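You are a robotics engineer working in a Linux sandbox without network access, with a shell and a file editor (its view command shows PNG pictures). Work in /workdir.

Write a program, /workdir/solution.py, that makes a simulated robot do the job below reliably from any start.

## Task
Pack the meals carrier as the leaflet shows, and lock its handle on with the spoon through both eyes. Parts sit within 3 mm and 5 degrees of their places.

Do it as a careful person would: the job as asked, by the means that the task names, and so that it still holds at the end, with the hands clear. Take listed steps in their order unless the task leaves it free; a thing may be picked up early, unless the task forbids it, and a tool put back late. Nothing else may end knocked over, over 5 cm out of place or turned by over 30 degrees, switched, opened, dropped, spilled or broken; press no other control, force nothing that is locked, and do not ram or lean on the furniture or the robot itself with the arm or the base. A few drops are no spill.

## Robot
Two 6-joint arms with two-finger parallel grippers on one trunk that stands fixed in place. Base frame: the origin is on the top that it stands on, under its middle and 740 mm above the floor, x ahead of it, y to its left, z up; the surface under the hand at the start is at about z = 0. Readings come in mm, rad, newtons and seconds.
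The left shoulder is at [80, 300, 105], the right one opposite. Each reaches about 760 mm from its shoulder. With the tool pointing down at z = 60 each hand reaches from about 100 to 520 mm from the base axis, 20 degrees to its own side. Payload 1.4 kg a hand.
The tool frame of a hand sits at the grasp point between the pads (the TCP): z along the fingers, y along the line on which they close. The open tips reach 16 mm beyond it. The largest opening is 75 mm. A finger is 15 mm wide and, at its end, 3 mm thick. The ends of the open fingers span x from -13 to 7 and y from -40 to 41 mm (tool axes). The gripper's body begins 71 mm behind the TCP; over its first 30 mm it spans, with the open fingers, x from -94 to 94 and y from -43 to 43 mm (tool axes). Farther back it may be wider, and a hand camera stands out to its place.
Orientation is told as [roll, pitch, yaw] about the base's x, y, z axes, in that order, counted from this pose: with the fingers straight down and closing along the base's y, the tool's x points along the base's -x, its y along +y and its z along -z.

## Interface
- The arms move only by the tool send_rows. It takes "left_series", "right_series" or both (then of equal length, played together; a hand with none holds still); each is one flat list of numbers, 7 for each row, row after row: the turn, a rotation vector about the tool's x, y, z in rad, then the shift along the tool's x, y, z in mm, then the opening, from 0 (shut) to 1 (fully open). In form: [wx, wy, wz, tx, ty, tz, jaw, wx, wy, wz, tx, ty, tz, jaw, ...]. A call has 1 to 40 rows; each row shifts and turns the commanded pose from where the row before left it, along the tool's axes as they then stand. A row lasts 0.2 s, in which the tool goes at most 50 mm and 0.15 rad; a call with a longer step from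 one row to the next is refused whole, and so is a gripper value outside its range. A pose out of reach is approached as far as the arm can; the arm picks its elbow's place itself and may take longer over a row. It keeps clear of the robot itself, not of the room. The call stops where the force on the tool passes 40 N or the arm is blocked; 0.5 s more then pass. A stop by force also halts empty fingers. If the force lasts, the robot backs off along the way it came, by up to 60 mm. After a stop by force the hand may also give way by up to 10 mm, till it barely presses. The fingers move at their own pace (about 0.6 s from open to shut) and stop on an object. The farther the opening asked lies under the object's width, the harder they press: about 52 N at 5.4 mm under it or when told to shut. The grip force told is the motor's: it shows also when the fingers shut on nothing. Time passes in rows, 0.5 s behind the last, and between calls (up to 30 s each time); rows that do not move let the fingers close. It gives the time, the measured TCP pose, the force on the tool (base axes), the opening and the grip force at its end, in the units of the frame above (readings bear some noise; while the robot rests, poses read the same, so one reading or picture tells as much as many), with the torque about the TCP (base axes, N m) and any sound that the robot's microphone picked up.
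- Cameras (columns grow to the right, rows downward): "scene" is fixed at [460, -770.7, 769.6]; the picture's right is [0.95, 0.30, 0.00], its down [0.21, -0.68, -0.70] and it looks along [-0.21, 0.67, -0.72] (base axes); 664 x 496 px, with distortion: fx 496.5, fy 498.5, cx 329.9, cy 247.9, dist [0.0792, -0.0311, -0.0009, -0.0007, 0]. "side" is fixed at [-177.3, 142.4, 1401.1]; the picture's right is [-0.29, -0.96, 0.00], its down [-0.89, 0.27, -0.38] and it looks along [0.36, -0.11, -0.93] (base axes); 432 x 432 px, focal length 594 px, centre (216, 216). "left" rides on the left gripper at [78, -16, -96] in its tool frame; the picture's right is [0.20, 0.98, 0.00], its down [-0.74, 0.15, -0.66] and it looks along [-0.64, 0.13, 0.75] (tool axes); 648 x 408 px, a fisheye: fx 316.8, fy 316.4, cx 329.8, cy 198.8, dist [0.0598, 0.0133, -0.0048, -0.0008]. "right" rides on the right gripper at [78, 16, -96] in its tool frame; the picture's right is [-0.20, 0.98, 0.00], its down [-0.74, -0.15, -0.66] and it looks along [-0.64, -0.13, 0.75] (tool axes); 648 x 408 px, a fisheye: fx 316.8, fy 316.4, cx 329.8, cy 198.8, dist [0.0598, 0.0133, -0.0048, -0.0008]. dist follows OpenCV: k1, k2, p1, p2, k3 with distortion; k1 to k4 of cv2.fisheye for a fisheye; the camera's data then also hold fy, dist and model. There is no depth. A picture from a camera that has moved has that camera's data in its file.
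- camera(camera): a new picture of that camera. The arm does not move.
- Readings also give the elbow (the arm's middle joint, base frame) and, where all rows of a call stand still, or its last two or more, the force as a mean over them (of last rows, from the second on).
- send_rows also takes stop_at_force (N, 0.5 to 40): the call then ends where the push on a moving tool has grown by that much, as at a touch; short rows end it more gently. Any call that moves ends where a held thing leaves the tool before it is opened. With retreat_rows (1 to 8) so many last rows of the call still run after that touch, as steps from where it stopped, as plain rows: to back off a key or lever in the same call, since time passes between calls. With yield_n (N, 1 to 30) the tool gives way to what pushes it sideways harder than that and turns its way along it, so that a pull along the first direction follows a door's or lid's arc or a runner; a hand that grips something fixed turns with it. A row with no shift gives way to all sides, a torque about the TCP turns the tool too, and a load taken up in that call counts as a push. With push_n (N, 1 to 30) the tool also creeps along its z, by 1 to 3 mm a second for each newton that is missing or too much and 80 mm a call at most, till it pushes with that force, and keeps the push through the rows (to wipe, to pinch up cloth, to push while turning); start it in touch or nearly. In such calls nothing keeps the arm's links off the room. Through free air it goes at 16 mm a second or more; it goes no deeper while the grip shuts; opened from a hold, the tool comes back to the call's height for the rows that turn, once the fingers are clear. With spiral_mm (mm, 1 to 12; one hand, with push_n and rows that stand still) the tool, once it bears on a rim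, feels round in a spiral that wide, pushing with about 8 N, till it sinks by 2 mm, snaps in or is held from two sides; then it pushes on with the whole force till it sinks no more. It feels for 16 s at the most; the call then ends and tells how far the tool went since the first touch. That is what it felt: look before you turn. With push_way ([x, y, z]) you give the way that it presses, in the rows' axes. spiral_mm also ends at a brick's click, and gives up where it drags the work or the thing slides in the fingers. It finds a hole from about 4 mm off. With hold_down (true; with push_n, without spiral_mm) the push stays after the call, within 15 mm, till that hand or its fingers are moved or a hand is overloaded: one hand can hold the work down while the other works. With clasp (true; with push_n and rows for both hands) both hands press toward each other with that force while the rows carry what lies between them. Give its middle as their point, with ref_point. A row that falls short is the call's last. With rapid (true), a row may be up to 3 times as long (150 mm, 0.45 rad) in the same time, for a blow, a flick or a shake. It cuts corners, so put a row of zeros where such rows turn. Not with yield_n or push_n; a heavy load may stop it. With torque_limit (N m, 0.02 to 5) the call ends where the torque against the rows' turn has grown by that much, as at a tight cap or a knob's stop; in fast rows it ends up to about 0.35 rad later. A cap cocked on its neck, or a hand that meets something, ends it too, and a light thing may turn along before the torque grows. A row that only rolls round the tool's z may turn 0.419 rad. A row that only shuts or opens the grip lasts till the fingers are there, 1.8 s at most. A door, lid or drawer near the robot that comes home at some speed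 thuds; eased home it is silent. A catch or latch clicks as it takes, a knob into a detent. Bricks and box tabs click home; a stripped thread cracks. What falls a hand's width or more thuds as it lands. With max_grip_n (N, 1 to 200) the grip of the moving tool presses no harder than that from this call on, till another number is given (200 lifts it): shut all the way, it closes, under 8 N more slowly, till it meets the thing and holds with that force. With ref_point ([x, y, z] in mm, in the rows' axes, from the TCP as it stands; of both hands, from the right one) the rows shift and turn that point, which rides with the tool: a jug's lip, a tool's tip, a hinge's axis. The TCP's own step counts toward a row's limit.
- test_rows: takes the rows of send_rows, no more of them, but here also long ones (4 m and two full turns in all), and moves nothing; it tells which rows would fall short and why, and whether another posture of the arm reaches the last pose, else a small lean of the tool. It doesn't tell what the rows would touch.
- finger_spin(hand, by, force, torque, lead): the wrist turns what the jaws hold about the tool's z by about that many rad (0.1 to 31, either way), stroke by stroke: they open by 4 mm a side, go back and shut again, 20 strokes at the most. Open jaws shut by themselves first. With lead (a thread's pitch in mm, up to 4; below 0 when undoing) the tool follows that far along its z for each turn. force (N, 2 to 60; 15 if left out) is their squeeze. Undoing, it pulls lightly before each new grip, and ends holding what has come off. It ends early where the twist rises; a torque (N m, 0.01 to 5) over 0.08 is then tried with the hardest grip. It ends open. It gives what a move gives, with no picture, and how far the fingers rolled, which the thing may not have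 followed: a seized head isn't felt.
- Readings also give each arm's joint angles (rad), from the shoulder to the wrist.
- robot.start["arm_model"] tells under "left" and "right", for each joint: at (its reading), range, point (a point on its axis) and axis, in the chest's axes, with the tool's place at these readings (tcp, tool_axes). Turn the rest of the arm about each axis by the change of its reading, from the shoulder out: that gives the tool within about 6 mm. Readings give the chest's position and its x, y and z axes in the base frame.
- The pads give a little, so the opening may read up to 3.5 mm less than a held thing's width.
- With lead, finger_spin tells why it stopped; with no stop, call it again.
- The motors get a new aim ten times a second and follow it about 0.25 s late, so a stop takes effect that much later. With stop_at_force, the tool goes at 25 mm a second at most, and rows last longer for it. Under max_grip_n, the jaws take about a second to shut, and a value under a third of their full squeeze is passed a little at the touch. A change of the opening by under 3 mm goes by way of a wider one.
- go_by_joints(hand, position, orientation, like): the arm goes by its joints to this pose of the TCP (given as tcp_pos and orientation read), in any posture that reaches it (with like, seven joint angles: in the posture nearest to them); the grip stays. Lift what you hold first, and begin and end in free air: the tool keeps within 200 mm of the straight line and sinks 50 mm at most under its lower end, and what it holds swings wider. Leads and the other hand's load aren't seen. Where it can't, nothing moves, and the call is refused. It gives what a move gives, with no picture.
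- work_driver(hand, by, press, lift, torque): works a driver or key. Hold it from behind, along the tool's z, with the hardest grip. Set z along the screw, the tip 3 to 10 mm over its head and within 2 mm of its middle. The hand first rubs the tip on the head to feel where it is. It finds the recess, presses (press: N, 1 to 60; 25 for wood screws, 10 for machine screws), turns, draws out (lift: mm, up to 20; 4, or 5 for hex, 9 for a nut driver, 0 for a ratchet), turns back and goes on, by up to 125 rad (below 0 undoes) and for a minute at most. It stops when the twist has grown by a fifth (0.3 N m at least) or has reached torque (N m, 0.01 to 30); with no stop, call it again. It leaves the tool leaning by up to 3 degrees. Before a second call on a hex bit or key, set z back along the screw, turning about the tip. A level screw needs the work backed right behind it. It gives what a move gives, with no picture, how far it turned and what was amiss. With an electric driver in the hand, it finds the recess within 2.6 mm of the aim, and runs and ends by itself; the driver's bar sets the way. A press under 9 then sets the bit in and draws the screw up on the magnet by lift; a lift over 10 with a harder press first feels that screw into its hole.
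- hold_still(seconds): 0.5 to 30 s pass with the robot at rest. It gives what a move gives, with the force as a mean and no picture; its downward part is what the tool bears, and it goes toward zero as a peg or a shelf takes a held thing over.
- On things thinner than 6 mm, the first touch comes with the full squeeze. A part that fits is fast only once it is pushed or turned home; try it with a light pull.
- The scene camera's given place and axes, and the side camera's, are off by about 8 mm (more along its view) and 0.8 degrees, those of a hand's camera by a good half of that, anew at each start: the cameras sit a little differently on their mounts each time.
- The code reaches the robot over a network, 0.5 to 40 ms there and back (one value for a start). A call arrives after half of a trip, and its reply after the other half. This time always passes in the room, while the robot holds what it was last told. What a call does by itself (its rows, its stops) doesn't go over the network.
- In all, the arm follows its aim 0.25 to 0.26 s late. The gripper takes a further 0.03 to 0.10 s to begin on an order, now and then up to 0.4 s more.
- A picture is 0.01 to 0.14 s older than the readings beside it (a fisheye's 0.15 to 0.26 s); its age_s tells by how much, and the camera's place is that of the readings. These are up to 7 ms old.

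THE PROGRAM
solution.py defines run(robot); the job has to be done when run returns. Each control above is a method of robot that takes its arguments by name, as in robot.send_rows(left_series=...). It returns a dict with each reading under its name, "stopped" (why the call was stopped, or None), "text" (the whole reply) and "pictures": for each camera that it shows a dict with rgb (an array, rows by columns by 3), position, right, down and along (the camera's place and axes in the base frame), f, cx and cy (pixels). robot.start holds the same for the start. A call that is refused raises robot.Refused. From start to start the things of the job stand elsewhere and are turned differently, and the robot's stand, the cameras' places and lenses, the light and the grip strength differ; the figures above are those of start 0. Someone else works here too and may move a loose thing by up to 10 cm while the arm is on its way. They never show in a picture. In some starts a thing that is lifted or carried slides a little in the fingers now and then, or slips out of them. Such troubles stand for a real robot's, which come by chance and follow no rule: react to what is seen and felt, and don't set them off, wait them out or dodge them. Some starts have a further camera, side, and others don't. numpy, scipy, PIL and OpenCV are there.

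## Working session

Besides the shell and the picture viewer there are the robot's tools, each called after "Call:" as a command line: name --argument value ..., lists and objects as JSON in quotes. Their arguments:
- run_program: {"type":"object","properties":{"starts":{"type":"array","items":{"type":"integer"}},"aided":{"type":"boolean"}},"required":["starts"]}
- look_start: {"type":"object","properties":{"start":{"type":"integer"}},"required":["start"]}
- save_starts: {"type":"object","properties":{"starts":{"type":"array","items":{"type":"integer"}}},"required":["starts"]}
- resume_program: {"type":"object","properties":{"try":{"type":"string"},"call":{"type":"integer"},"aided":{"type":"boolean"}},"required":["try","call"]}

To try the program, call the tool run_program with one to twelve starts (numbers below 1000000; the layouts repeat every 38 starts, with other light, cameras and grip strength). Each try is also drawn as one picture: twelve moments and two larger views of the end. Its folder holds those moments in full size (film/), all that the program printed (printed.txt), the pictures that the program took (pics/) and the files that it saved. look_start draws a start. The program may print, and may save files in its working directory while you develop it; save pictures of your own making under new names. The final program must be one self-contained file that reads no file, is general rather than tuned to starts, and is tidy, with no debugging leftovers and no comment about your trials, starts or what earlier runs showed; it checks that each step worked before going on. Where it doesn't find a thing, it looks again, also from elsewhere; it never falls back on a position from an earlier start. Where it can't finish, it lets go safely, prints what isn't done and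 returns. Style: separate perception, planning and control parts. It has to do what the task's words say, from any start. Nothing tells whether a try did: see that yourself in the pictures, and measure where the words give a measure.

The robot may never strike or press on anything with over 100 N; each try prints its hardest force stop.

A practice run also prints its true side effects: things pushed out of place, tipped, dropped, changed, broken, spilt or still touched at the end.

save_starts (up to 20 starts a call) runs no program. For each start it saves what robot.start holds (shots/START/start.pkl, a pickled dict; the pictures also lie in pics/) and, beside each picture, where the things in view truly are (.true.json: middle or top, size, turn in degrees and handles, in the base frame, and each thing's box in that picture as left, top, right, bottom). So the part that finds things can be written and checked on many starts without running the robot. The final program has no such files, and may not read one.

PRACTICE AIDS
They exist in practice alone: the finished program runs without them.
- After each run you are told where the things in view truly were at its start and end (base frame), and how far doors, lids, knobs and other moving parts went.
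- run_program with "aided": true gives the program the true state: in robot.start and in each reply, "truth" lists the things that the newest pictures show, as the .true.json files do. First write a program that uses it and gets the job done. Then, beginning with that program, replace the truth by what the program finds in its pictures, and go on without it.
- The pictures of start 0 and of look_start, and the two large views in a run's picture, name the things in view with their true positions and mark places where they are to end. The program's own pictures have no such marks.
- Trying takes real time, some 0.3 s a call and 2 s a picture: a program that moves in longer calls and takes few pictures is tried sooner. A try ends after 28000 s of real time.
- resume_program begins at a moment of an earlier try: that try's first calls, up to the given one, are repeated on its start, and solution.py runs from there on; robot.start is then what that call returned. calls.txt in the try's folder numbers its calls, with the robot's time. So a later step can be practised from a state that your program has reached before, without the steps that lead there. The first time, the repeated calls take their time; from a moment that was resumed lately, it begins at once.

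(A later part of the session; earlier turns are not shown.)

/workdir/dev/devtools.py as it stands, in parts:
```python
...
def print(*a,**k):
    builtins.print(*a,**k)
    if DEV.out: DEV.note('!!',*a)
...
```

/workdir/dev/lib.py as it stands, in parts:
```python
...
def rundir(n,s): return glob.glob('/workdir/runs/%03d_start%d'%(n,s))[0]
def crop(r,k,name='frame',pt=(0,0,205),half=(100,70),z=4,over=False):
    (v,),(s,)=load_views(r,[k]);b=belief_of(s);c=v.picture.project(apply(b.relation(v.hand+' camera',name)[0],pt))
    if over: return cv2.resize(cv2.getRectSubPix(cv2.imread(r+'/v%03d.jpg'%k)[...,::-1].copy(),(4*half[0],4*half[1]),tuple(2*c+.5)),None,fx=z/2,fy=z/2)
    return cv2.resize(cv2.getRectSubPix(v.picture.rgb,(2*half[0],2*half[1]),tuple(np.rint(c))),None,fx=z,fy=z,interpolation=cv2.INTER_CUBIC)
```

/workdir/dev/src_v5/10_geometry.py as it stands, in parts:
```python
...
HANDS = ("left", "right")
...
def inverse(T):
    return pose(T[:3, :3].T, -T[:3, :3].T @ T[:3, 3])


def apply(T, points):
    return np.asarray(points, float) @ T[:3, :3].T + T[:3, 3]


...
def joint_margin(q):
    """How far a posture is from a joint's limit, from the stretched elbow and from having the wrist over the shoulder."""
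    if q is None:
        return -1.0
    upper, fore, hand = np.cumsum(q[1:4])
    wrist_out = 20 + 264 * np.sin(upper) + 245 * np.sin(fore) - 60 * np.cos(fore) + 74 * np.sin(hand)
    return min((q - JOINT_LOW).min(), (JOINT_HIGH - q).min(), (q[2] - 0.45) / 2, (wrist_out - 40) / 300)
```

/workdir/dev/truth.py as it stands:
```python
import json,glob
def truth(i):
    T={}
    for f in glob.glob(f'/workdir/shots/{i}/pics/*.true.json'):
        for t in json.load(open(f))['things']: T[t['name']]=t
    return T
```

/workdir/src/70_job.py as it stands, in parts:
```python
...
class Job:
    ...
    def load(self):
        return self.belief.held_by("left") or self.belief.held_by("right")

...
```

```bash
cd /workdir; export OMP_NUM_THREADS=1 OPENBLAS_NUM_THREADS=1; cat > dev/t.py <<'E'
exec(open('/workdir/dev/lib.py').read())
for s,(a,b) in ((136,(338,352)),(133,(775,815))):
    log,steps,fits,gates=pickle.load(open(rundir(23,s)+'/log.pkl','rb'))
    print(s)
    first=True
    for t,h,aim,q,f,g,held in log:
        if a<t<b:
            if first: print(h,aim,joint_margin(aim));first=False
            print('%.1f'%t,h[0],((aim-q)*1e3).round(),f, aim.round(2) if s==133 else '')
E
python dev/t.py | cut -c1-150
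```

```text
136
right [ 1.37 -0.44  2.19  0.97  1.77  0.39] 0.4976267636044132
338.9 r [  5.  28. -31.  67. -20.  24.] [0.2, 0.4, 0.0] 
340.0 r [  2.  31. -35.  64. -21.  17.] [0.5, 0.8, 0.5] 
340.9 r [  3.  27. -30.  60. -24.  16.] [0.2, -1.0, -1.0] 
341.8 r [  2.  23. -26.  60. -28.  15.] [0.2, 0.3, 0.3] 
342.7 r [  5.  20. -19.  55. -23.  15.] [-0.4, 0.4, 0.3] 
343.7 r [  6.  14. -17.  61. -17.  17.] [0.6, 0.6, 0.3] 
344.6 r [  7.  11. -15.  65. -17.  17.] [-0.1, 0.0, 0.2] 
345.6 r [  7.   7. -20.  69. -19.  14.] [0.0, 0.3, -0.1] 
346.5 r [  6.  11. -18.  68. -24.  21.] [0.3, -0.4, 0.0] 
347.5 r [  6.   7. -26.  74. -20.  22.] [0.4, 0.0, 0.4] 
348.4 r [  6.  11. -29.  73. -19.  22.] [1.0, 0.4, 0.8] 
349.3 r [  9.  13. -18.  68. -18.  20.] [-0.2, 0.3, 0.4] 
350.2 r [ 12.   6. -17.  70. -16.  24.] [0.0, -0.4, 0.1] 
351.3 r [ 10.  12. -28.  73. -21.  25.] [-0.6, 0.8, 0.2] 
133
left [ 0.15 -0.58  1.79  1.26  1.71  1.87] 0.18518843480593428
778.7 l [ 2. -4.  4.  4.  1. -1.] [1.0, 2.0, 0.5] [ 0.15 -0.58  1.79  1.26  1.71  1.87]
783.8 l [ 6. -4.  2.  2.  7. -5.] [0.1, 0.6, 1.0] [ 1.64 -0.74  1.99  1.29  2.53  0.81]
785.3 r [-5. -9.  8. -9. -9. -2.] [0.3, 0.7, 1.0] [ 0.98  0.06  1.46  1.1   1.31 -0.54]
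786.3 r [-4. -1. -5. -3. -7. -7.] [1.1, 0.1, -0.2] [ 0.96  0.03  1.5   1.1   1.3  -0.56]
787.2 r [ 2.  2. -5. -7. -0.  5.] [0.5, -1.3, -0.5] [ 0.98  0.05  1.47  1.11  1.31 -0.54]
788.2 r [ -0.   3.  -7. -10.  -3.   4.] [0.1, -0.6, -0.5] [ 0.99  0.08  1.44  1.1   1.32 -0.53]
789.1 r [  1.   4. -10.  -5.  -1.   3.] [-1.3, -2.7, -2.2] [ 1.    0.1   1.42  1.1   1.32 -0.52]
794.0 l [-1.  4. -4.  1. -2.  2.] [-0.4, 1.0, -0.8] [ 0.15 -0.58  1.79  1.26  1.71  1.87]
799.4 l [  4.  -5.   4.  -3.   5. -13.] [-1.2, -0.5, 0.1] [ 1.64 -0.74  1.99  1.29  2.53  0.81]
801.0 r [-3. -8.  0. -8. -4. -3.] [-0.3, 0.1, -0.6] [ 0.98  0.05  1.47  1.09  1.31 -0.53]
802.0 r [-3. -7.  3. -9. -5. -4.] [0.8, 0.6, 0.4] [ 0.96  0.01  1.51  1.08  1.3  -0.54]
802.9 r [  6.   5. -13.  -8.   9.   8.] [-0.8, -0.2, -0.5] [ 0.98  0.04  1.48  1.08  1.32 -0.52]
803.9 r [  0.  -1.  -3. -11.  -0.   2.] [-0.5, -1.3, 0.2] [ 0.99  0.07  1.46  1.08  1.33 -0.51]
804.8 r [  1.   3.  -8. -12.   1.   4.] [0.6, -0.8, 0.1] [ 1.    0.09  1.44  1.08  1.33 -0.5 ]
809.7 l [13.  8. -5.  2. 11. 15.] [0.8, 0.5, 0.4] [ 0.15 -0.58  1.79  1.26  1.71  1.87]
```

```bash
cd /workdir; W=230 dev/tr 23 136 280 345 0 | grep -v gate | head -30; cat runs/023_start136/printed.txt | cut -c1-300; grep -n "go_by" runs/023_start136/calls.txt | cut -c1-200; W=150 dev/tr 23 133 770 960 0 | head -70
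```

```text
 281 ERRAND rice tin seat
 281 cost 0.7
 314 held [0.6 -0.9 5.1 | -0.1 0.0 y-150.2]
 330 SEATED rice tin 0.40 [0.5 -1.1 4.8 | 0.1 -0.0 y-150.0] true [-1.3 0.6 29. ] 0 [369.0, 70.0, 110.0] -109.0
 330 == ck4 call 184
 330 ERRAND dal tin seat
Setback: the frame does not show where it should be
REPLY t=278.4 None {'right hand out of reach, approached as far as the arm can': 'row 1 (row 1: the arm would meet the other arm; short by 13.0 mm and 0.0 rad)'}
Setback: the right arm stopped: right hand out of reach, approached as far as the arm can
Setback: the right hand does not come into line
Setback: the right hand does not come into line
REPLY t=797.0 stopped in row 2 (left hand): the held thing left the tool; the commanded pose is now the measured one {'stopped in row 2 (left hand)': 'the held thing left the tool; the commanded pose is now the measured one'}
Setback: the left arm stopped: stopped in row 2 (left hand): the held thing left the tool; the commanded pose is now the measured one
The carrier is packed and locked.
END t=988 real 1674 cpu 199 pics 201 calls 808
4:4 6.9 s go_by_joints
7:7 9.9 s go_by_joints
290:290 422.3 s go_by_joints
713:713 850.4 s go_by_joints
 784 gate [-1. -0.2 -2. ] 11
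 799 gate [-0.2 4.3 -2.5] 23
 815 gate [-0.2 -2.3 -0.1] 13
 817 BLOCKED
 833 gate [ 2.6 -2.4 -2.9] 25
 849 gate [-0.8 0.6 -2.6] 13
 864 gate [-3. -3. -2.9] 21
 880 gate [ 3.8 3.8 -3. ] 23
 895 gate [-3.3 -0.2 -3.2] 20
 895 !! Setback: the right hand does not come into line
 895 == ck9 call 668
 906 ERRAND spoon seat
 906 cost 0.2
 947 gate [-1.6 2.2 -3.2] 39
```

```bash
cd /workdir; W=110 dev/tr 23 133 765 866 2 | grep -v "handle n\|lid n\|frame n"
```

```text
 768 #139 r spoon n87 sup 0.55 z1.4 d 1.6/3.4 [-51.1 -1.1 179.5 | 0.7 3.4 y-180.0] 
 768 #140 l spoon n119 sup 0.86 z4.0 d 3.4/7.3 [-51.2 3.6 178.6 | 0.8 -7.2 y-179.9] 
 768 gate [-0.3 0.5 -2.6] 15
 770 step r 14 P [ 0. -1. 0.2] miss [-1.4 -1.3 -0.9] turn 4
 771 step r 14 P [ 0. -1. 0.2] miss [ 0.2 -0.8 -1.1] turn 5
 772 step r 7 S [ 0. 1. -0.] miss [ 0.1 0.4 -0.6] turn 3
 773 step r 7 S [ 0. 1. -0.] miss [-1.1 -0.7 -0.7] turn 5
 774 step r 7 S [ 0. 1. -0.] miss [0.4 0.8 0.1] turn 3
 779 #141 l spoon n42 sup 0.91 z1.3 d 1.8/3.8 [-51.3 1.8 178.6 | 0.2 -3.9 y179.9] 
 784 #142 r spoon n87 sup 0.53 z1.7 d 1.4/2.9 [-51.5 -1.1 179.3 | 0.5 2.7 y179.8] 
 784 #143 l spoon n118 sup 0.87 z3.0 d 3.1/6.7 [-51.6 3.2 178.7 | 0.5 -6.8 y179.8] 
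 784 gate [-1. -0.2 -2. ] 11
 785 step r 14 P [-0.1 -1. 0.1] miss [ 0.1 -1.7 -0.8] turn 5
 786 step r 14 P [-0.1 -1. 0.1] miss [-0.2 -0.4 -0.7] turn 4
 787 step r 7 S [ 0. 1. -0.] miss [0.1 0.6 0.9] turn 4
 788 step r 7 S [ 0. 1. -0.] miss [ 0.3 -0.3 -0.2] turn 3
 789 step r 7 S [ 0. 1. -0.] miss [0.4 0.2 0.5] turn 1
 794 #144 l spoon n49 sup 0.87 z1.6 d 2.5/4.2 [-50.6 2.4 177.7 | 0.3 -4.2 y-179.9] 
 799 #146 l spoon n93 sup 0.87 z1.2 d 3.4/6.7 [-50.7 4.1 178.4 | 0.5 -6.7 y-179.6] DIST1.0
 799 #145 r spoon n76 sup 0.56 z3.0 d 1.3/5.0 [-50.5 0.1 178.7 | 0.7 4.6 y-178.8] DIST1.0
 799 gate [-0.2 4.3 -2.5] 23
 801 step r 14 P [ 0.1 -1. 0.1] miss [ 0.3 -1.2 0.8] turn 4
 802 step r 14 P [ 0.1 -1. 0.1] miss [-0.3 -0.9 -0.5] turn 3
 803 step r 7 S [ 0. 1. -0.] miss [0.7 0.6 0.3] turn 7
 804 step r 7 S [ 0. 1. -0.] miss [-0. -0.6 1.2] turn 5
 805 step r 7 S [ 0. 1. -0.] miss [0.6 0.2 0.1] turn 1
 810 #147 l spoon n52 sup 0.88 z3.9 d 1.4/3.8 [-50.9 0.3 178.8 | 0.2 -3.7 y179.2] 
 815 #148 r spoon n80 sup 0.54 z2.3 d 2.4/4.2 [-50.3 -2.7 180.3 | -0.4 3.7 y179.5] 
 815 #149 l spoon n95 sup 0.82 z5.6 d 2.4/3.8 [-50.7 0.6 179.2 | 0.1 -3.9 y179.4] 
 815 gate [-0.2 -2.3 -0.1] 13
 817 step r 9 P [-0.1 1. 0. ] miss [-0.9 4.7 2.1] turn 14
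 817 BLOCKED
 818 step r 14 P [-0.1 -1. 0.1] miss [-0.2 0.3 -0.2] turn 2
 819 step r 14 P [-0.1 -1. 0.1] miss [-0.4 -0.3 -0.3] turn 3
 820 step r 14 P [-0.1 -1. 0.1] miss [ 0.2 -0.2 0. ] turn 3
 821 step r 7 S [ 0.1 1. -0. ] miss [0.8 0.2 0.2] turn 5
 822 step r 7 S [ 0.1 1. -0. ] miss [-1.3 0.1 0.1] turn 3
 823 step r 7 S [ 0.1 1. -0. ] miss [ 0.5 0. -0.1] turn 1
 828 #150 l spoon n53 sup 0.89 z2.7 d 3.1/5.3 [-51.0 2.4 179.4 | 0.3 -5.3 y179.4] 
 833 #152 l spoon n124 sup 0.86 z1.5 d 4.3/6.1 [-48.4 3.2 180.1 | 0.9 -6.3 y179.8] DIST1.0
 833 #151 r spoon n81 sup 0.63 z1.8 d 3.0/5.3 [-48.3 -2.4 180.1 | 0.9 4.6 y179.0] DIST1.0
 833 gate [ 2.6 -2.4 -2.9] 25
 835 step r 14 P [-0.2 -1. 0.1] miss [ 0.2 -1.1 -0.8] turn 5
 836 step r 14 P [-0.2 -1. 0.1] miss [-0.8 -0.2 1.1] turn 6
 837 step r 7 S [ 0.1 1. -0. ] miss [ 0.5 -0.2 1. ] turn 3
 838 step r 7 S [ 0.1 1. -0. ] miss [-0.1 0.3 1. ] turn 5
 839 step r 7 S [ 0.1 1. -0. ] miss [0.2 1. 0.9] turn 4
 844 #153 l spoon n46 sup 0.73 z2.1 d 3.2/4.5 [-51.3 2.6 179.1 | 0.5 -4.5 y-179.8] 
 849 #154 r spoon n86 sup 0.55 z1.4 d 2.7/5.7 [-51.7 -1.9 180.3 | 0.7 5.4 y-179.9] 
 849 #155 l spoon n121 sup 0.83 z1.6 d 2.9/6.6 [-51.6 3.4 180.0 | 0.7 -6.6 y-179.9] 
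 849 gate [-0.8 0.6 -2.6] 13
 850 step r 14 P [-0. -1. 0.1] miss [-0.8 -1.3 -0.2] turn 6
 851 step r 14 P [-0. -1. 0.1] miss [-0.8 0.2 0.6] turn 8
 852 step r 7 S [ 0. 1. -0.] miss [-0.5 2. 1.1] turn 6
 853 step r 7 S [ 0. 1. -0.] miss [-0.5 0.3 0.9] turn 4
 854 step r 7 S [ 0. 1. -0.] miss [-1.5 0.9 1.1] turn 4
 859 #156 l spoon n50 sup 0.78 z2.2 d 3.7/4.7 [-51.1 1.9 178.4 | 0.3 -4.6 y-180.0] 
 864 #158 l spoon n120 sup 0.85 z1.5 d 4.3/6.7 [-53.7 2.6 180.1 | 0.7 -6.8 y-179.8] DIST1.0
 864 #157 r spoon n65 sup 0.80 z3.2 d 4.1/7.0 [-53.6 -4.3 180.4 | 1.1 6.4 y179.2] DIST1.0
 864 gate [-3. -3. -2.9] 21
 866 step r 14 P [-0.2 -1. 0.2] miss [-0.1 -2.9 -0.3] turn 5
```

```bash
cd /workdir; export OMP_NUM_THREADS=1 OPENBLAS_NUM_THREADS=1; W=130 dev/tr 23 133 640 766 1 | grep -v "handle n\|lid n\|frame n" | tail -42; cat > dev/t.py <<'E'
exec(open('/workdir/dev/lib.py').read())
r=rundir(23,133)
a=cv2.imread(r+'/v142.jpg');b=cv2.imread(r+'/v143.jpg')
cv2.imwrite('dev/a.png',np.vstack([a,b]))
E
python dev/t.py
```

```text
 641 SEATED handle 0.48 [-1.4 -0.2 197.4 | 0.1 0.0 y-0.1] true [ -2. -0.1 227. ] 0 [250.0, 159.0, 110.0] 87.0
 641 == ck8 call 508
 641 ERRAND spoon seat
 648 #122 r spoon n133 sup 0.95 z1.7 d 2.7/0.7 W[440.1 -124.0 -0.3 | -0.3 0.2 y-102.4] 
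 648 #122 r rest n73 sup 0.82 z3.1 d 1.1/0.2 W[440.5 -121.2 -0.2 | -0.0 -0.1 y77.6] 
 652 #123 r spoon n132 sup 0.90 z2.0 d 1.3/0.2 W[440.0 -123.6 -0.2 | 0.1 0.1 y-102.4] 
 656 #124 r spoon n133 sup 0.87 z1.1 d 1.1/0.2 W[440.1 -123.1 -0.0 | -0.0 0.1 y-102.3] 
 656 gate [ 1.2 -0.3 -0.8] 4
 659 right grip 27.4
 666 #125 r spoon n106 sup 0.77 z0.6 d 1.1/0.6 W[442.0 -124.7 79.0 | -0.4 0.4 y-102.9] 
 666 cost 0.1
 679 #126 l spoon n47 sup 0.83 z4.9 d 12.6/25.3 [-184.7 11.4 180.4 | 0.4 -24.4 y180.0] 
 686 #127 r spoon n106 sup 0.80 z1.6 d 1.0/0.9 [-183.4 -0.8 178.9 | 0.7 0.2 y179.9] 
 686 #128 l spoon n62 sup 0.96 z1.9 d 1.1/1.7 [-183.0 0.1 178.7 | 0.5 -2.1 y179.9] 
 697 #129 l spoon n53 sup 0.83 z4.8 d 12.3/23.6 [-169.7 11.9 179.8 | 0.5 -23.0 y180.0] 
 704 #130 r spoon n106 sup 0.73 z1.7 d 0.6/0.6 [-168.5 0.6 179.0 | 0.7 -0.7 y-180.0] 
 704 #131 l spoon n71 sup 0.94 z2.2 d 1.2/1.3 [-168.4 1.2 178.5 | 0.6 -1.9 y180.0] 
 704 gate [-0.4 0.3 -2.4] 15
 716 #132 l spoon n48 sup 0.80 z5.3 d 13.5/26.5 [-169.2 12.6 181.5 | 0.4 -25.6 y-179.8] 
 721 #134 l spoon n70 sup 0.97 z0.4 d 1.5/1.4 [-167.6 0.0 179.7 | 0.2 -1.8 y-179.8] DIST1.0
 721 #133 r spoon n107 sup 0.70 z2.1 d 0.9/1.1 [-167.6 -0.8 180.0 | 0.3 0.6 y-179.9] DIST1.0
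 721 gate [ 0.1 -0.3 -0.4] 10
 723 BLOCKED
 734 #135 l spoon n44 sup 0.90 z6.1 d 16.3/29.3 [-169.5 14.2 182.6 | 0.7 -27.8 y-179.7] 
 741 #136 r spoon n106 sup 0.72 z1.1 d 1.1/1.6 [-167.4 -0.5 181.7 | -0.1 0.9 y-179.9] 
 741 #137 l spoon n76 sup 0.95 z2.5 d 1.1/0.4 [-167.5 0.3 181.0 | 0.1 -1.1 y-179.9] 
 741 gate [ 0.2 -0. -0.2] 12
 763 #138 l spoon n43 sup 0.92 z1.8 d 3.6/4.8 [-51.2 2.1 178.5 | 0.4 -4.8 y-180.0] 
```

View /workdir/dev/a.png

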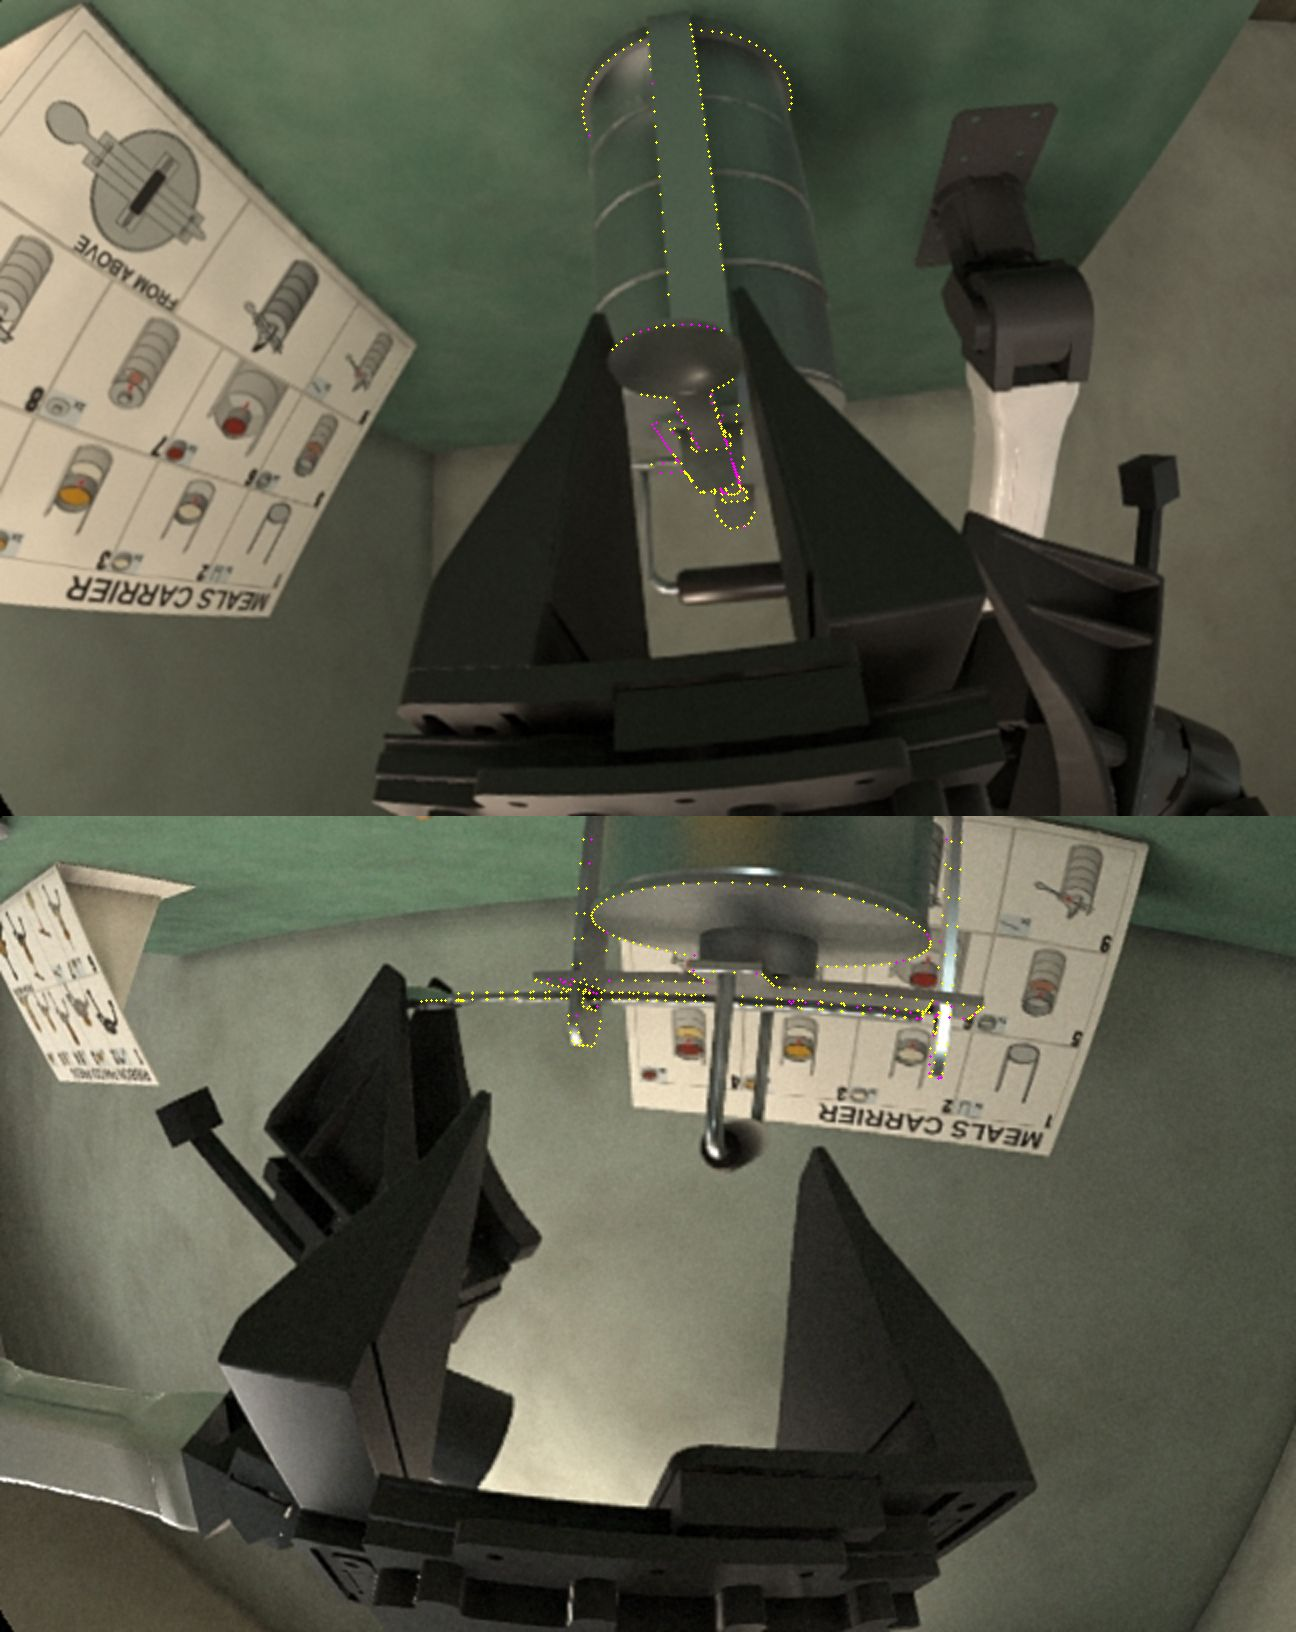

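```bash
cd /workdir; export OMP_NUM_THREADS=1 OPENBLAS_NUM_THREADS=1; cat dev/spoonstat.py; python dev/spoonstat.py 23 | cut -c1-260; cat > dev/t.py <<'E'
exec(open('/workdir/dev/lib.py').read())
r=rundir(23,133)
ims=[crop(r,k,'spoon',(0,0,25),(150,45),4) for k in (135,137,143)]
ims.append(np.hstack([crop(r,k,'spoon',(60,0,25),(50,45),4) for k in (125,136,142)]))
cv2.imwrite('dev/a.png',np.vstack(ims)[...,::-1])
E
python dev/t.py
```

```text
exec(open('/workdir/dev/lib.py').read())
for r in sorted(sum([glob.glob('/workdir/runs/%03d_start*'%int(n)) for n in sys.argv[1:]],[])):
    fs=sorted(glob.glob(r+'/s*.pkl'));out=[];first=None;lt=None
    for f in fs[-110:]:
        s=pickle.load(open(f,'rb'));B=s['belief']
        if B['parent'].get('spoon') in HANDS and s['t']!=lt:
            b=belief_of(s);T=b.pose('spoon');t=s['truth']['locking spoon'];lt=s['t']
            if first is None:
                g=inverse(b.local['spoon']);first='lean %.0f bank %.0f askew %.0f gap %.1f'%(np.degrees(np.arcsin(-g[0,2])),np.degrees(np.arcsin(g[2,1])),np.degrees(np.arcsin(g[0,1])),s['readings'][B['parent']['spoon']][1])
            if not out or s['t']-out[-1][0]>.5: out.append((s['t'],t['tilt'],np.degrees(tilt_of(T))))
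    print(r[-12:],first,' '.join('%d/%.0f'%o[1:] for o in out[:14]))
023_start116 lean 28 bank 0 askew -0 gap 27.3 0/1 0/0 0/0 1/0 1/0 0/0 1/0 0/0 0/0 1/0 1/0 1/0 1/0 1/0
023_start124 lean 19 bank 0 askew -14 gap 27.2 0/0 1/1 1/1 0/0 0/0 0/0 0/0 0/0 0/0 1/0 1/0 0/0 0/0
023_start126 lean 10 bank -7 askew -14 gap 27.1 0/0 1/0 1/0 1/0 1/0 2/0 2/0 2/0 2/0 2/0 2/0
023_start127 lean 27 bank -7 askew -7 gap 26.8 0/0 1/1 1/1 1/0 1/0 0/0 0/0 0/0 0/0 1/0 1/0 1/0 1/0 1/0
023_start128 lean 28 bank -7 askew 0 gap 27.0 0/0 1/0 0/1 1/1 1/1 1/0 1/0 0/0 1/0 1/0 1/0 1/1 1/1 1/0
023_start132 None 
023_start133 lean 28 bank 0 askew -0 gap 27.4 0/0 0/0 0/1 1/0 1/1 1/0 1/1 2/0 2/1 3/0 3/1 3/0 3/0 3/0
023_start136 lean 18 bank -7 askew -14 gap 27.2 1/0 1/1 1/1 1/0 1/0 1/0 1/0 1/0 1/0 0/0 0/0
023_start137 lean 19 bank -0 askew -14 gap 27.1 0/0 1/1 1/1 2/0 1/0 2/0 2/0 2/0 1/0 1/0 1/0
023_start138 lean 20 bank -0 askew 0 gap 26.9 0/0 1/0 1/0 0/0 0/0 1/0 1/0 0/0 0/0 0/0 0/0 0/0 0/0
023_start139 lean 28 bank -0 askew 0 gap 27.4 1/0 0/0 0/0 0/0 1/0 0/0 0/0 1/0 1/0 0/0 1/0 0/0 0/0 0/0
023_start148 lean 20 bank -0 askew -7 gap 27.1 0/0 0/0 0/0 0/0 0/0 1/0 1/0 0/0 0/0 0/0 0/0
```

View /workdir/dev/a.png

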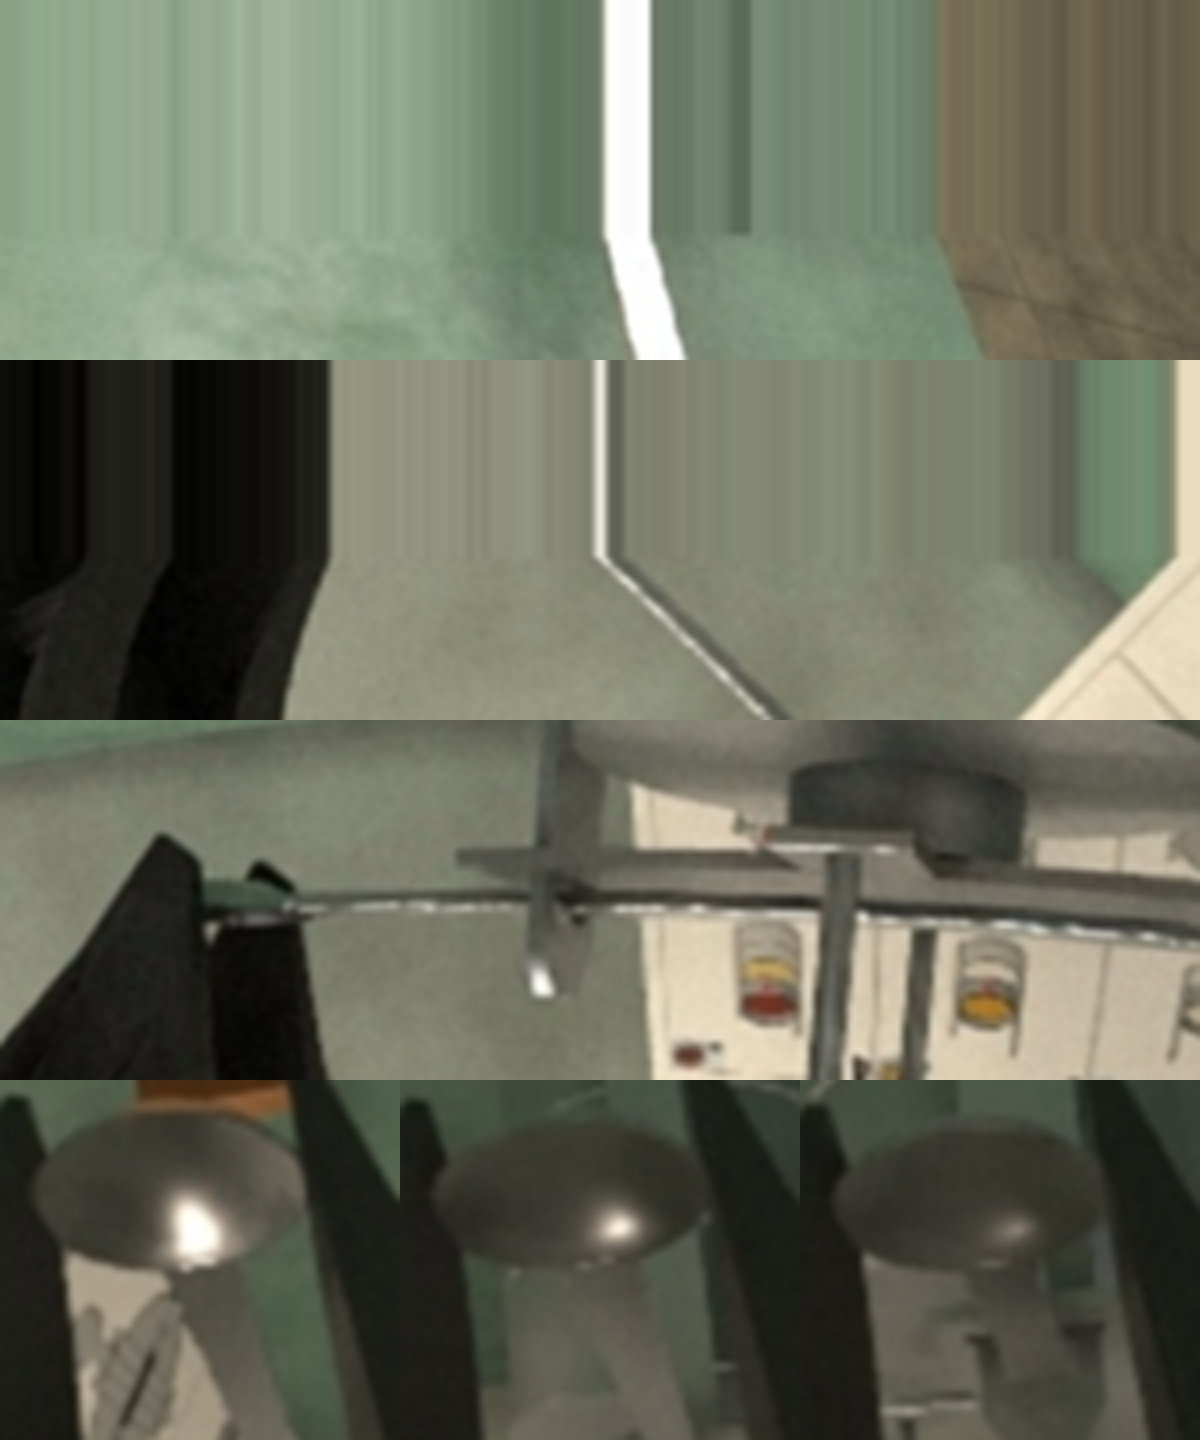

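```bash
cd /workdir; export OMP_NUM_THREADS=1 OPENBLAS_NUM_THREADS=1; cat > dev/droop.py <<'E'
exec(open('/workdir/dev/lib.py').read())
for r in sorted(sum([glob.glob('/workdir/runs/%03d_start*'%int(n)) for n in sys.argv[1:]],[])):
    fs=sorted(glob.glob(r+'/s*.pkl'));out=[]
    for f in fs[-110:]:
        s=pickle.load(open(f,'rb'));B=s['belief']
        if B['parent'].get('spoon') in HANDS:
            g=inverse(B['local']['spoon'])
            if not out or s['t']-out[-1][0]>12: out.append((s['t'],np.arcsin(-g[0,2])*1e3,apply(B['local']['spoon'],(83,0,25))))
    if out: print(r[-12:],out[0][2],out[-1][2],' '.join('%d:%.0f'%(o[0]-out[0][0],o[1]-out[0][1]) for o in out))
E
python dev/droop.py 23 | cut -c1-250; for s in 116 124 126 127 128 133 136 137 138 139 148; do echo -n "$s: "; awk '/ERRAND spoon/{f=1} f&&/gate|BLOCKED|!!/' runs/023_start$s/trace.txt | sed 's/  */ /g; s/gate//' | tr '\n' ';' | cut -c1-420; echo; done
```

```text
023_start116 [-3.66 -1.12  6.69] [-4.14  0.06  6.76] 0:0 15:6 29:14 42:20 57:27 81:34 95:42 110:51 125:41 139:75 153:73 168:78
023_start124 [-3.99 -0.05  5.54] [-3.8  -0.82  5.2 ] 0:0 14:-15 28:9 51:8 67:16 81:18 99:22
023_start126 [-3.09  0.11  6.12] [-2.93 -0.36  5.72] 0:0 14:15 29:13 48:10 62:11 78:14
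023_start127 [-2.84 -1.13  5.75] [-2.18 -0.2   5.21] 0:0 16:-1 32:5 49:10 66:12 85:14 103:18 118:14
023_start128 [-3.48  0.33  6.48] [-0.38 -0.22  4.5 ] 0:0 14:3 32:7 48:12 64:22 88:21 104:27 119:31 134:42 149:46 164:52 181:52
023_start133 [-3.66 -0.4   7.23] [-3.53 -0.19  6.93] 0:0 13:5 31:16 50:26 68:34 97:33 113:45 128:53 144:63 162:60 177:75 193:84 208:101 224:109 256:127 274:53 290:57 315:64 335:70 354:87 373:92 390:101
023_start136 [-4.07 -0.44  5.69] [-3.42 -0.34  5.54] 0:0 15:5 28:9 45:8 61:8 74:7
023_start137 [-3.6   0.56  7.33] [-3.66 -0.46  7.82] 0:0 16:9 34:11 63:14 83:16 101:13 115:17
023_start138 [-2.    1.09  6.85] [-2.83 -0.62  6.5 ] 0:0 16:8 32:11 50:15 66:24 80:29 97:31
023_start139 [-3.21 -0.05  7.72] [-0.36 -0.17  9.24] 0:0 16:3 29:13 59:19 72:33 84:35 98:44 114:61 196:3 208:-9 221:-4 233:2 261:6 273:17 289:15
023_start148 [-3.35  0.9   6.47] [-3.44 -0.47  6.44] 0:0 14:14 33:28 62:27 79:18 92:19
116:  659  [ 0.7 -0. 0.6] 3; 698  [ 0.2 1.6 -2.5] 14; 711  [ 0.2 1.7 -3.1] 10; 726  [ 0.4 0.1 -1. ] 7; 754  [-0.3 0.9 -3. ] 10; 769  [-0.8 1.4 -1.8] 10; 784  [ 1.1 -0.3 1.6] 10; 798  [-0.4 -2.7 -4.9] 35; 813  [-0.8 1.3 -0.4] 3; 826  [-0.7 1.1 -1.3] 6; 871 !! The carrier is packed and locked.; 871 !! END t=871 real 1586 cpu 171 pics 171 calls 688;

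124:  658  [ 1.1 1. -1.1] 5; 699  [1.4 0.7 0.2] 4; 724  [-1.9 -2.4 -0. ] 14; 740  [ 0.6 -1.8 1. ] 4; 754  [0.8 0.8 1. ] 2; 801 !! The carrier is packed and locked.; 801 !! END t=801 real 1493 cpu 168 pics 154 calls 630;

126:  688  [0.5 0.2 0.1] 4; 726  [-1. 1.3 -0.2] 8; 750  [0.6 2.2 0.1] 11; 765  [ 1.4 1.6 -0.5] 8; 809 !! The carrier is packed and locked.; 809 !! END t=809 real 1524 cpu 192 pics 146 calls 618;

127:  644  [-0.4 -1.6 -2.7] 4; 686  [ 0.1 -1.9 -2.2] 13; 703  [ 1.1 0. -1.4] 1; 720  [-0.8 0.1 0.6] 3; 746  [-0.2 0.5 0. ] 6; 764  [-0.7 0.5 1.2] 7; 816 !! The carrier is packed and locked.; 816 !! END t=816 real 1430 cpu 158 pics 150 calls 623;

128:  652  [ 0.6 0.6 -0.9] 2; 699  [-1.2 -0.4 1.8] 9; 714  [ 0.2 -0.4 -1.9] 13; 730  [-1.4 -1.9 0.3] 12; 754  [ 2. 2.1 -2.4] 11; 770  [ 1.5 -0.7 -3.1] 15; 785  [ 0.2 1.3 -2.3] 12; 800  [ 1. -1.9 -2.1] 14; 815  [ 4.6 -2.8 -1.1] 16; 830  [-1.5 -0.8 -0.6] 3; 869 !! Setback: the spoon does not sit right; 891 !! The carrier is packed and locked.; 891 !! END t=891 real 1612 cpu 182 pics 172 calls 691;

133:  656  [ 1.2 -0.3 -0.8] 4; 704  [-0.4 0.3 -2.4] 15; 721  [ 0.1 -0.3 -0.4] 10; 723 BLOCKED; 741  [ 0.2 -0. -0.2] 12; 768  [-0.3 0.5 -2.6] 15; 784  [-1. -0.2 -2. ] 11; 799  [-0.2 4.3 -2.5] 23; 815  [-0.2 -2.3 -0.1] 13; 817 BLOCKED; 833  [ 2.6 -2.4 -2.9] 25; 849  [-0.8 0.6 -2.6] 13; 864  [-3. -3. -2.9] 21; 880  [ 3.8 3.8 -3. ] 23; 895  [-3.3 -0.2 -3.2] 20; 895 !! Setback: the right hand does not come into line; 947  [-1.

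136:  863  [ 1.3 0.1 -0. ] 6; 900  [ 1.1 -2.2 -0.1] 11; 923  [-0.3 -0.7 0.9] 11; 939  [ 0.4 -0.5 1.4] 7; 988 !! The carrier is packed and locked.; 988 !! END t=988 real 1674 cpu 199 pics 201 calls 808;

137:  786  [ 0.8 -0.3 0.8] 4; 837  [ 0.2 0.5 -1.1] 7; 868  [ 2. -0. -0.3] 4; 880  [-3.1 -1.3 2.3] 13; 898  [ 0.4 0.1 -1.2] 4; 953 !! The carrier is packed and locked.; 953 !! END t=953 real 1661 cpu 231 pics 173 calls 717;

138:  661  [0.7 0.9 0.5] 3; 703  [-0.3 -0.4 -0.3] 3; 726  [-0.5 -0.2 -2.1] 12; 742  [ 0.8 0.4 -0.1] 4; 757  [2.2 0.6 1. ] 1; 801 !! The carrier is packed and locked.; 801 !! END t=801 real 1466 cpu 159 pics 159 calls 641;

139:  774  [ 1. -0.3 -0.9] 2; 813  [ 0.1 0.8 -1.8] 11; 824  [1.5 2.2 0.2] 7; 847  [-0.5 0.9 -2.6] 12; 860  [ 1.9 -1. 0.4] 8; 872  [-0. 0.2 0.7] 7; 892  [-1.7 1.2 -0.7] 7; 929 !! Setback: the spoon does not sit right; 964  [-0.4 1.1 1.1] 4;1004  [ 0.1 -1.7 -2.1] 13;1016  [ 0.3 -0.2 -1.9] 8;1028  [ 0.8 -0.4 0.6] 7;1048  [-0.6 -1.3 -2.5] 17;1061  [0.2 0.7 0.7] 4;1073  [-0.7 -0.7 -1. ] 5;1114 !! The carrier is packed and lock

148:  664  [ 0.5 0.4 -0.1] 2; 714  [ 2.7 1.9 -0.5] 17; 742  [0.2 0.9 0.2] 6; 759  [ 0.4 0.6 -1.1] 9; 811 !! The carrier is packed and locked.; 811 !! END t=811 real 1460 cpu 168 pics 149 calls 631;
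```

```bash
cd /workdir; W=125 dev/tr 23 128 828 892 1 | grep -v "handle n\|lid n\|frame n"; echo; W=125 dev/tr 23 139 870 975 1 | grep -v "handle n\|lid n\|frame n"
```

```text
 830 #162 r spoon n62 sup 0.56 z1.6 d 1.5/2.1 [24.5 -0.1 180.4 | 0.7 -2.0 y0.3] 
 830 #163 l spoon n91 sup 0.89 z4.6 d 2.4/2.7 [24.7 -1.8 178.7 | 0.1 2.5 y0.2] 
 830 gate [-1.5 -0.8 -0.6] 3
 837 #164 l spoon n64 sup 0.91 z2.5 d 2.5/4.0 [18.0 -1.2 181.5 | 0.2 4.1 y-0.3] 
 842 #166 l spoon n112 sup 0.87 z0.8 d 2.5/2.7 [19.8 -1.2 179.7 | -0.4 2.9 y0.2] DIST1.0
 842 #165 r spoon n67 sup 0.65 z4.2 d 1.7/0.9 [18.8 0.5 180.1 | -0.8 0.1 y-0.5] DIST1.0
 842 held [19.3 0.3 179.9 | -0.6 0.5 y-0.5]
 852 #167 l spoon n53 sup 0.89 z1.3 d 2.8/2.2 [16.7 -0.8 178.1 | 0.0 2.2 y-0.2] 
 858 #168 r spoon n103 sup 0.59 z1.4 d 1.4/0.5 [16.5 0.7 178.0 | 0.0 0.0 y-0.6] 
 858 #169 l spoon n141 sup 0.87 z1.0 d 2.2/3.4 [17.0 -1.3 178.1 | 0.0 3.4 y-0.2] 
 869 SEATED spoon 0.83 [16.5 0.2 178.0 | 0.0 0.0 y-0.3] true [ 17.1 0.4 201. ] 0 [241.0, 42.0, 110.0] -112.0
 869 !! Setback: the spoon does not sit right
 869 == ck9 call 683
 878 #170 l spoon n131 sup 0.78 z0.9 d 0.3/0.2 [16.8 0.0 178.1 | 0.0 -0.1 y-0.2] 
 887 #171 r spoon n111 sup 0.71 z1.2 d 2.2/4.5 [16.7 2.2 178.1 | 0.1 -4.5 y-0.1] 
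 887 SEATED spoon 0.77 [16.7 0.2 178.0 | 0.0 0.0 y-0.1] true [ 17.1 0.4 201. ] 0 [241.0, 42.0, 110.0] -112.0
 891 !! The carrier is packed and locked.
 891 !! END t=891 real 1612 cpu 182 pics 172 calls 691

 872 #174 r spoon n80 sup 0.51 z1.6 d 2.7/6.7 [-26.0 -2.2 182.5 | -0.4 6.8 y179.8] 
 872 #175 l spoon n64 sup 0.91 z3.2 d 1.7/1.1 [-26.3 0.9 180.8 | 0.3 -0.6 y179.8] 
 872 gate [-0. 0.2 0.7] 7
 878 #176 l spoon n54 sup 0.88 z2.2 d 4.1/8.4 [-19.3 3.7 180.8 | -0.1 -8.3 y179.8] 
 882 #178 l spoon n70 sup 0.93 z1.2 d 6.0/2.4 [-23.6 4.7 179.5 | 0.3 -1.2 y-177.7] DIST2.5
 882 #177 r spoon n61 sup 0.54 z4.1 d 1.5/0.8 [-23.0 3.6 180.4 | 0.7 -0.4 y-178.3] DIST2.5
 882 held [-23.2 3.6 180.0 | 0.6 -0.3 y-178.4]
 888 #179 l spoon n59 sup 0.72 z5.1 d 4.2/4.4 [-27.2 -1.6 179.2 | 0.2 3.9 y179.3] 
 892 #180 r spoon n61 sup 0.58 z3.0 d 3.1/5.8 [-27.1 -1.1 179.8 | 0.4 5.5 y179.8] 
 892 #181 l spoon n64 sup 0.93 z2.9 d 1.3/1.7 [-27.5 2.0 179.3 | 0.1 -1.3 y179.8] 
 892 gate [-1.7 1.2 -0.7] 7
 897 #182 l spoon n71 sup 0.87 z4.4 d 4.0/10.5 [-18.8 3.9 181.1 | -0.0 -10.7 y179.5] 
 902 #183 r spoon n70 sup 0.46 z3.8 d 2.2/2.1 [-18.9 -0.6 181.2 | -1.1 0.4 y179.6] 
 902 #184 l spoon n72 sup 0.90 z1.9 d 0.9/0.2 [-19.0 0.8 179.1 | 0.0 -1.3 y179.9] 
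 902 held [-18.9 0.7 179.2 | 0.1 -1.1 y179.9]
 912 #185 l spoon n55 sup 0.91 z2.3 d 6.3/10.8 [-16.2 -4.8 178.6 | 0.1 10.7 y179.3] 
 917 #186 r spoon n107 sup 0.41 z1.8 d 1.5/1.1 [-14.7 0.4 178.0 | 0.0 0.7 y-179.8] 
 917 #187 l spoon n58 sup 0.92 z1.0 d 1.4/0.9 [-15.6 0.4 178.0 | -0.0 -0.9 y179.4] 
 929 SEATED spoon 1.17 [-15.5 -0.1 178.0 | -0.0 0.0 y179.3] true [ 15.7 0.1 201. ] 0 [282.0, 50.0, 110.0] -117.0
 929 !! Setback: the spoon does not sit right
 929 == ck11 call 746
 938 #188 l spoon n106 sup 0.74 z1.1 d 1.6/3.0 [-15.7 -1.7 178.1 | 0.1 3.0 y179.6] 
 946 #189 r spoon n118 sup 0.83 z3.8 d 1.5/1.3 [-16.3 -0.0 178.0 | -0.1 1.1 y179.4] 
 946 SEATED spoon 0.94 [-16.2 0.3 178.0 | -0.0 0.0 y179.4] true [ 15.7 0.1 201. ] 0 [282.0, 50.0, 110.0] -117.0
 946 ERRAND spoon seat
 951 #190 r spoon n101 sup 0.58 z1.7 d 1.6/0.5 [-16.2 0.4 178.1 | -0.0 -0.5 y179.6] 
 964 #191 r spoon n105 sup 0.54 z3.1 d 2.0/2.5 [-15.8 -1.1 178.2 | 0.2 2.6 y179.4] 
 964 gate [-0.4 1.1 1.1] 4
 967 right grip 26.9
```

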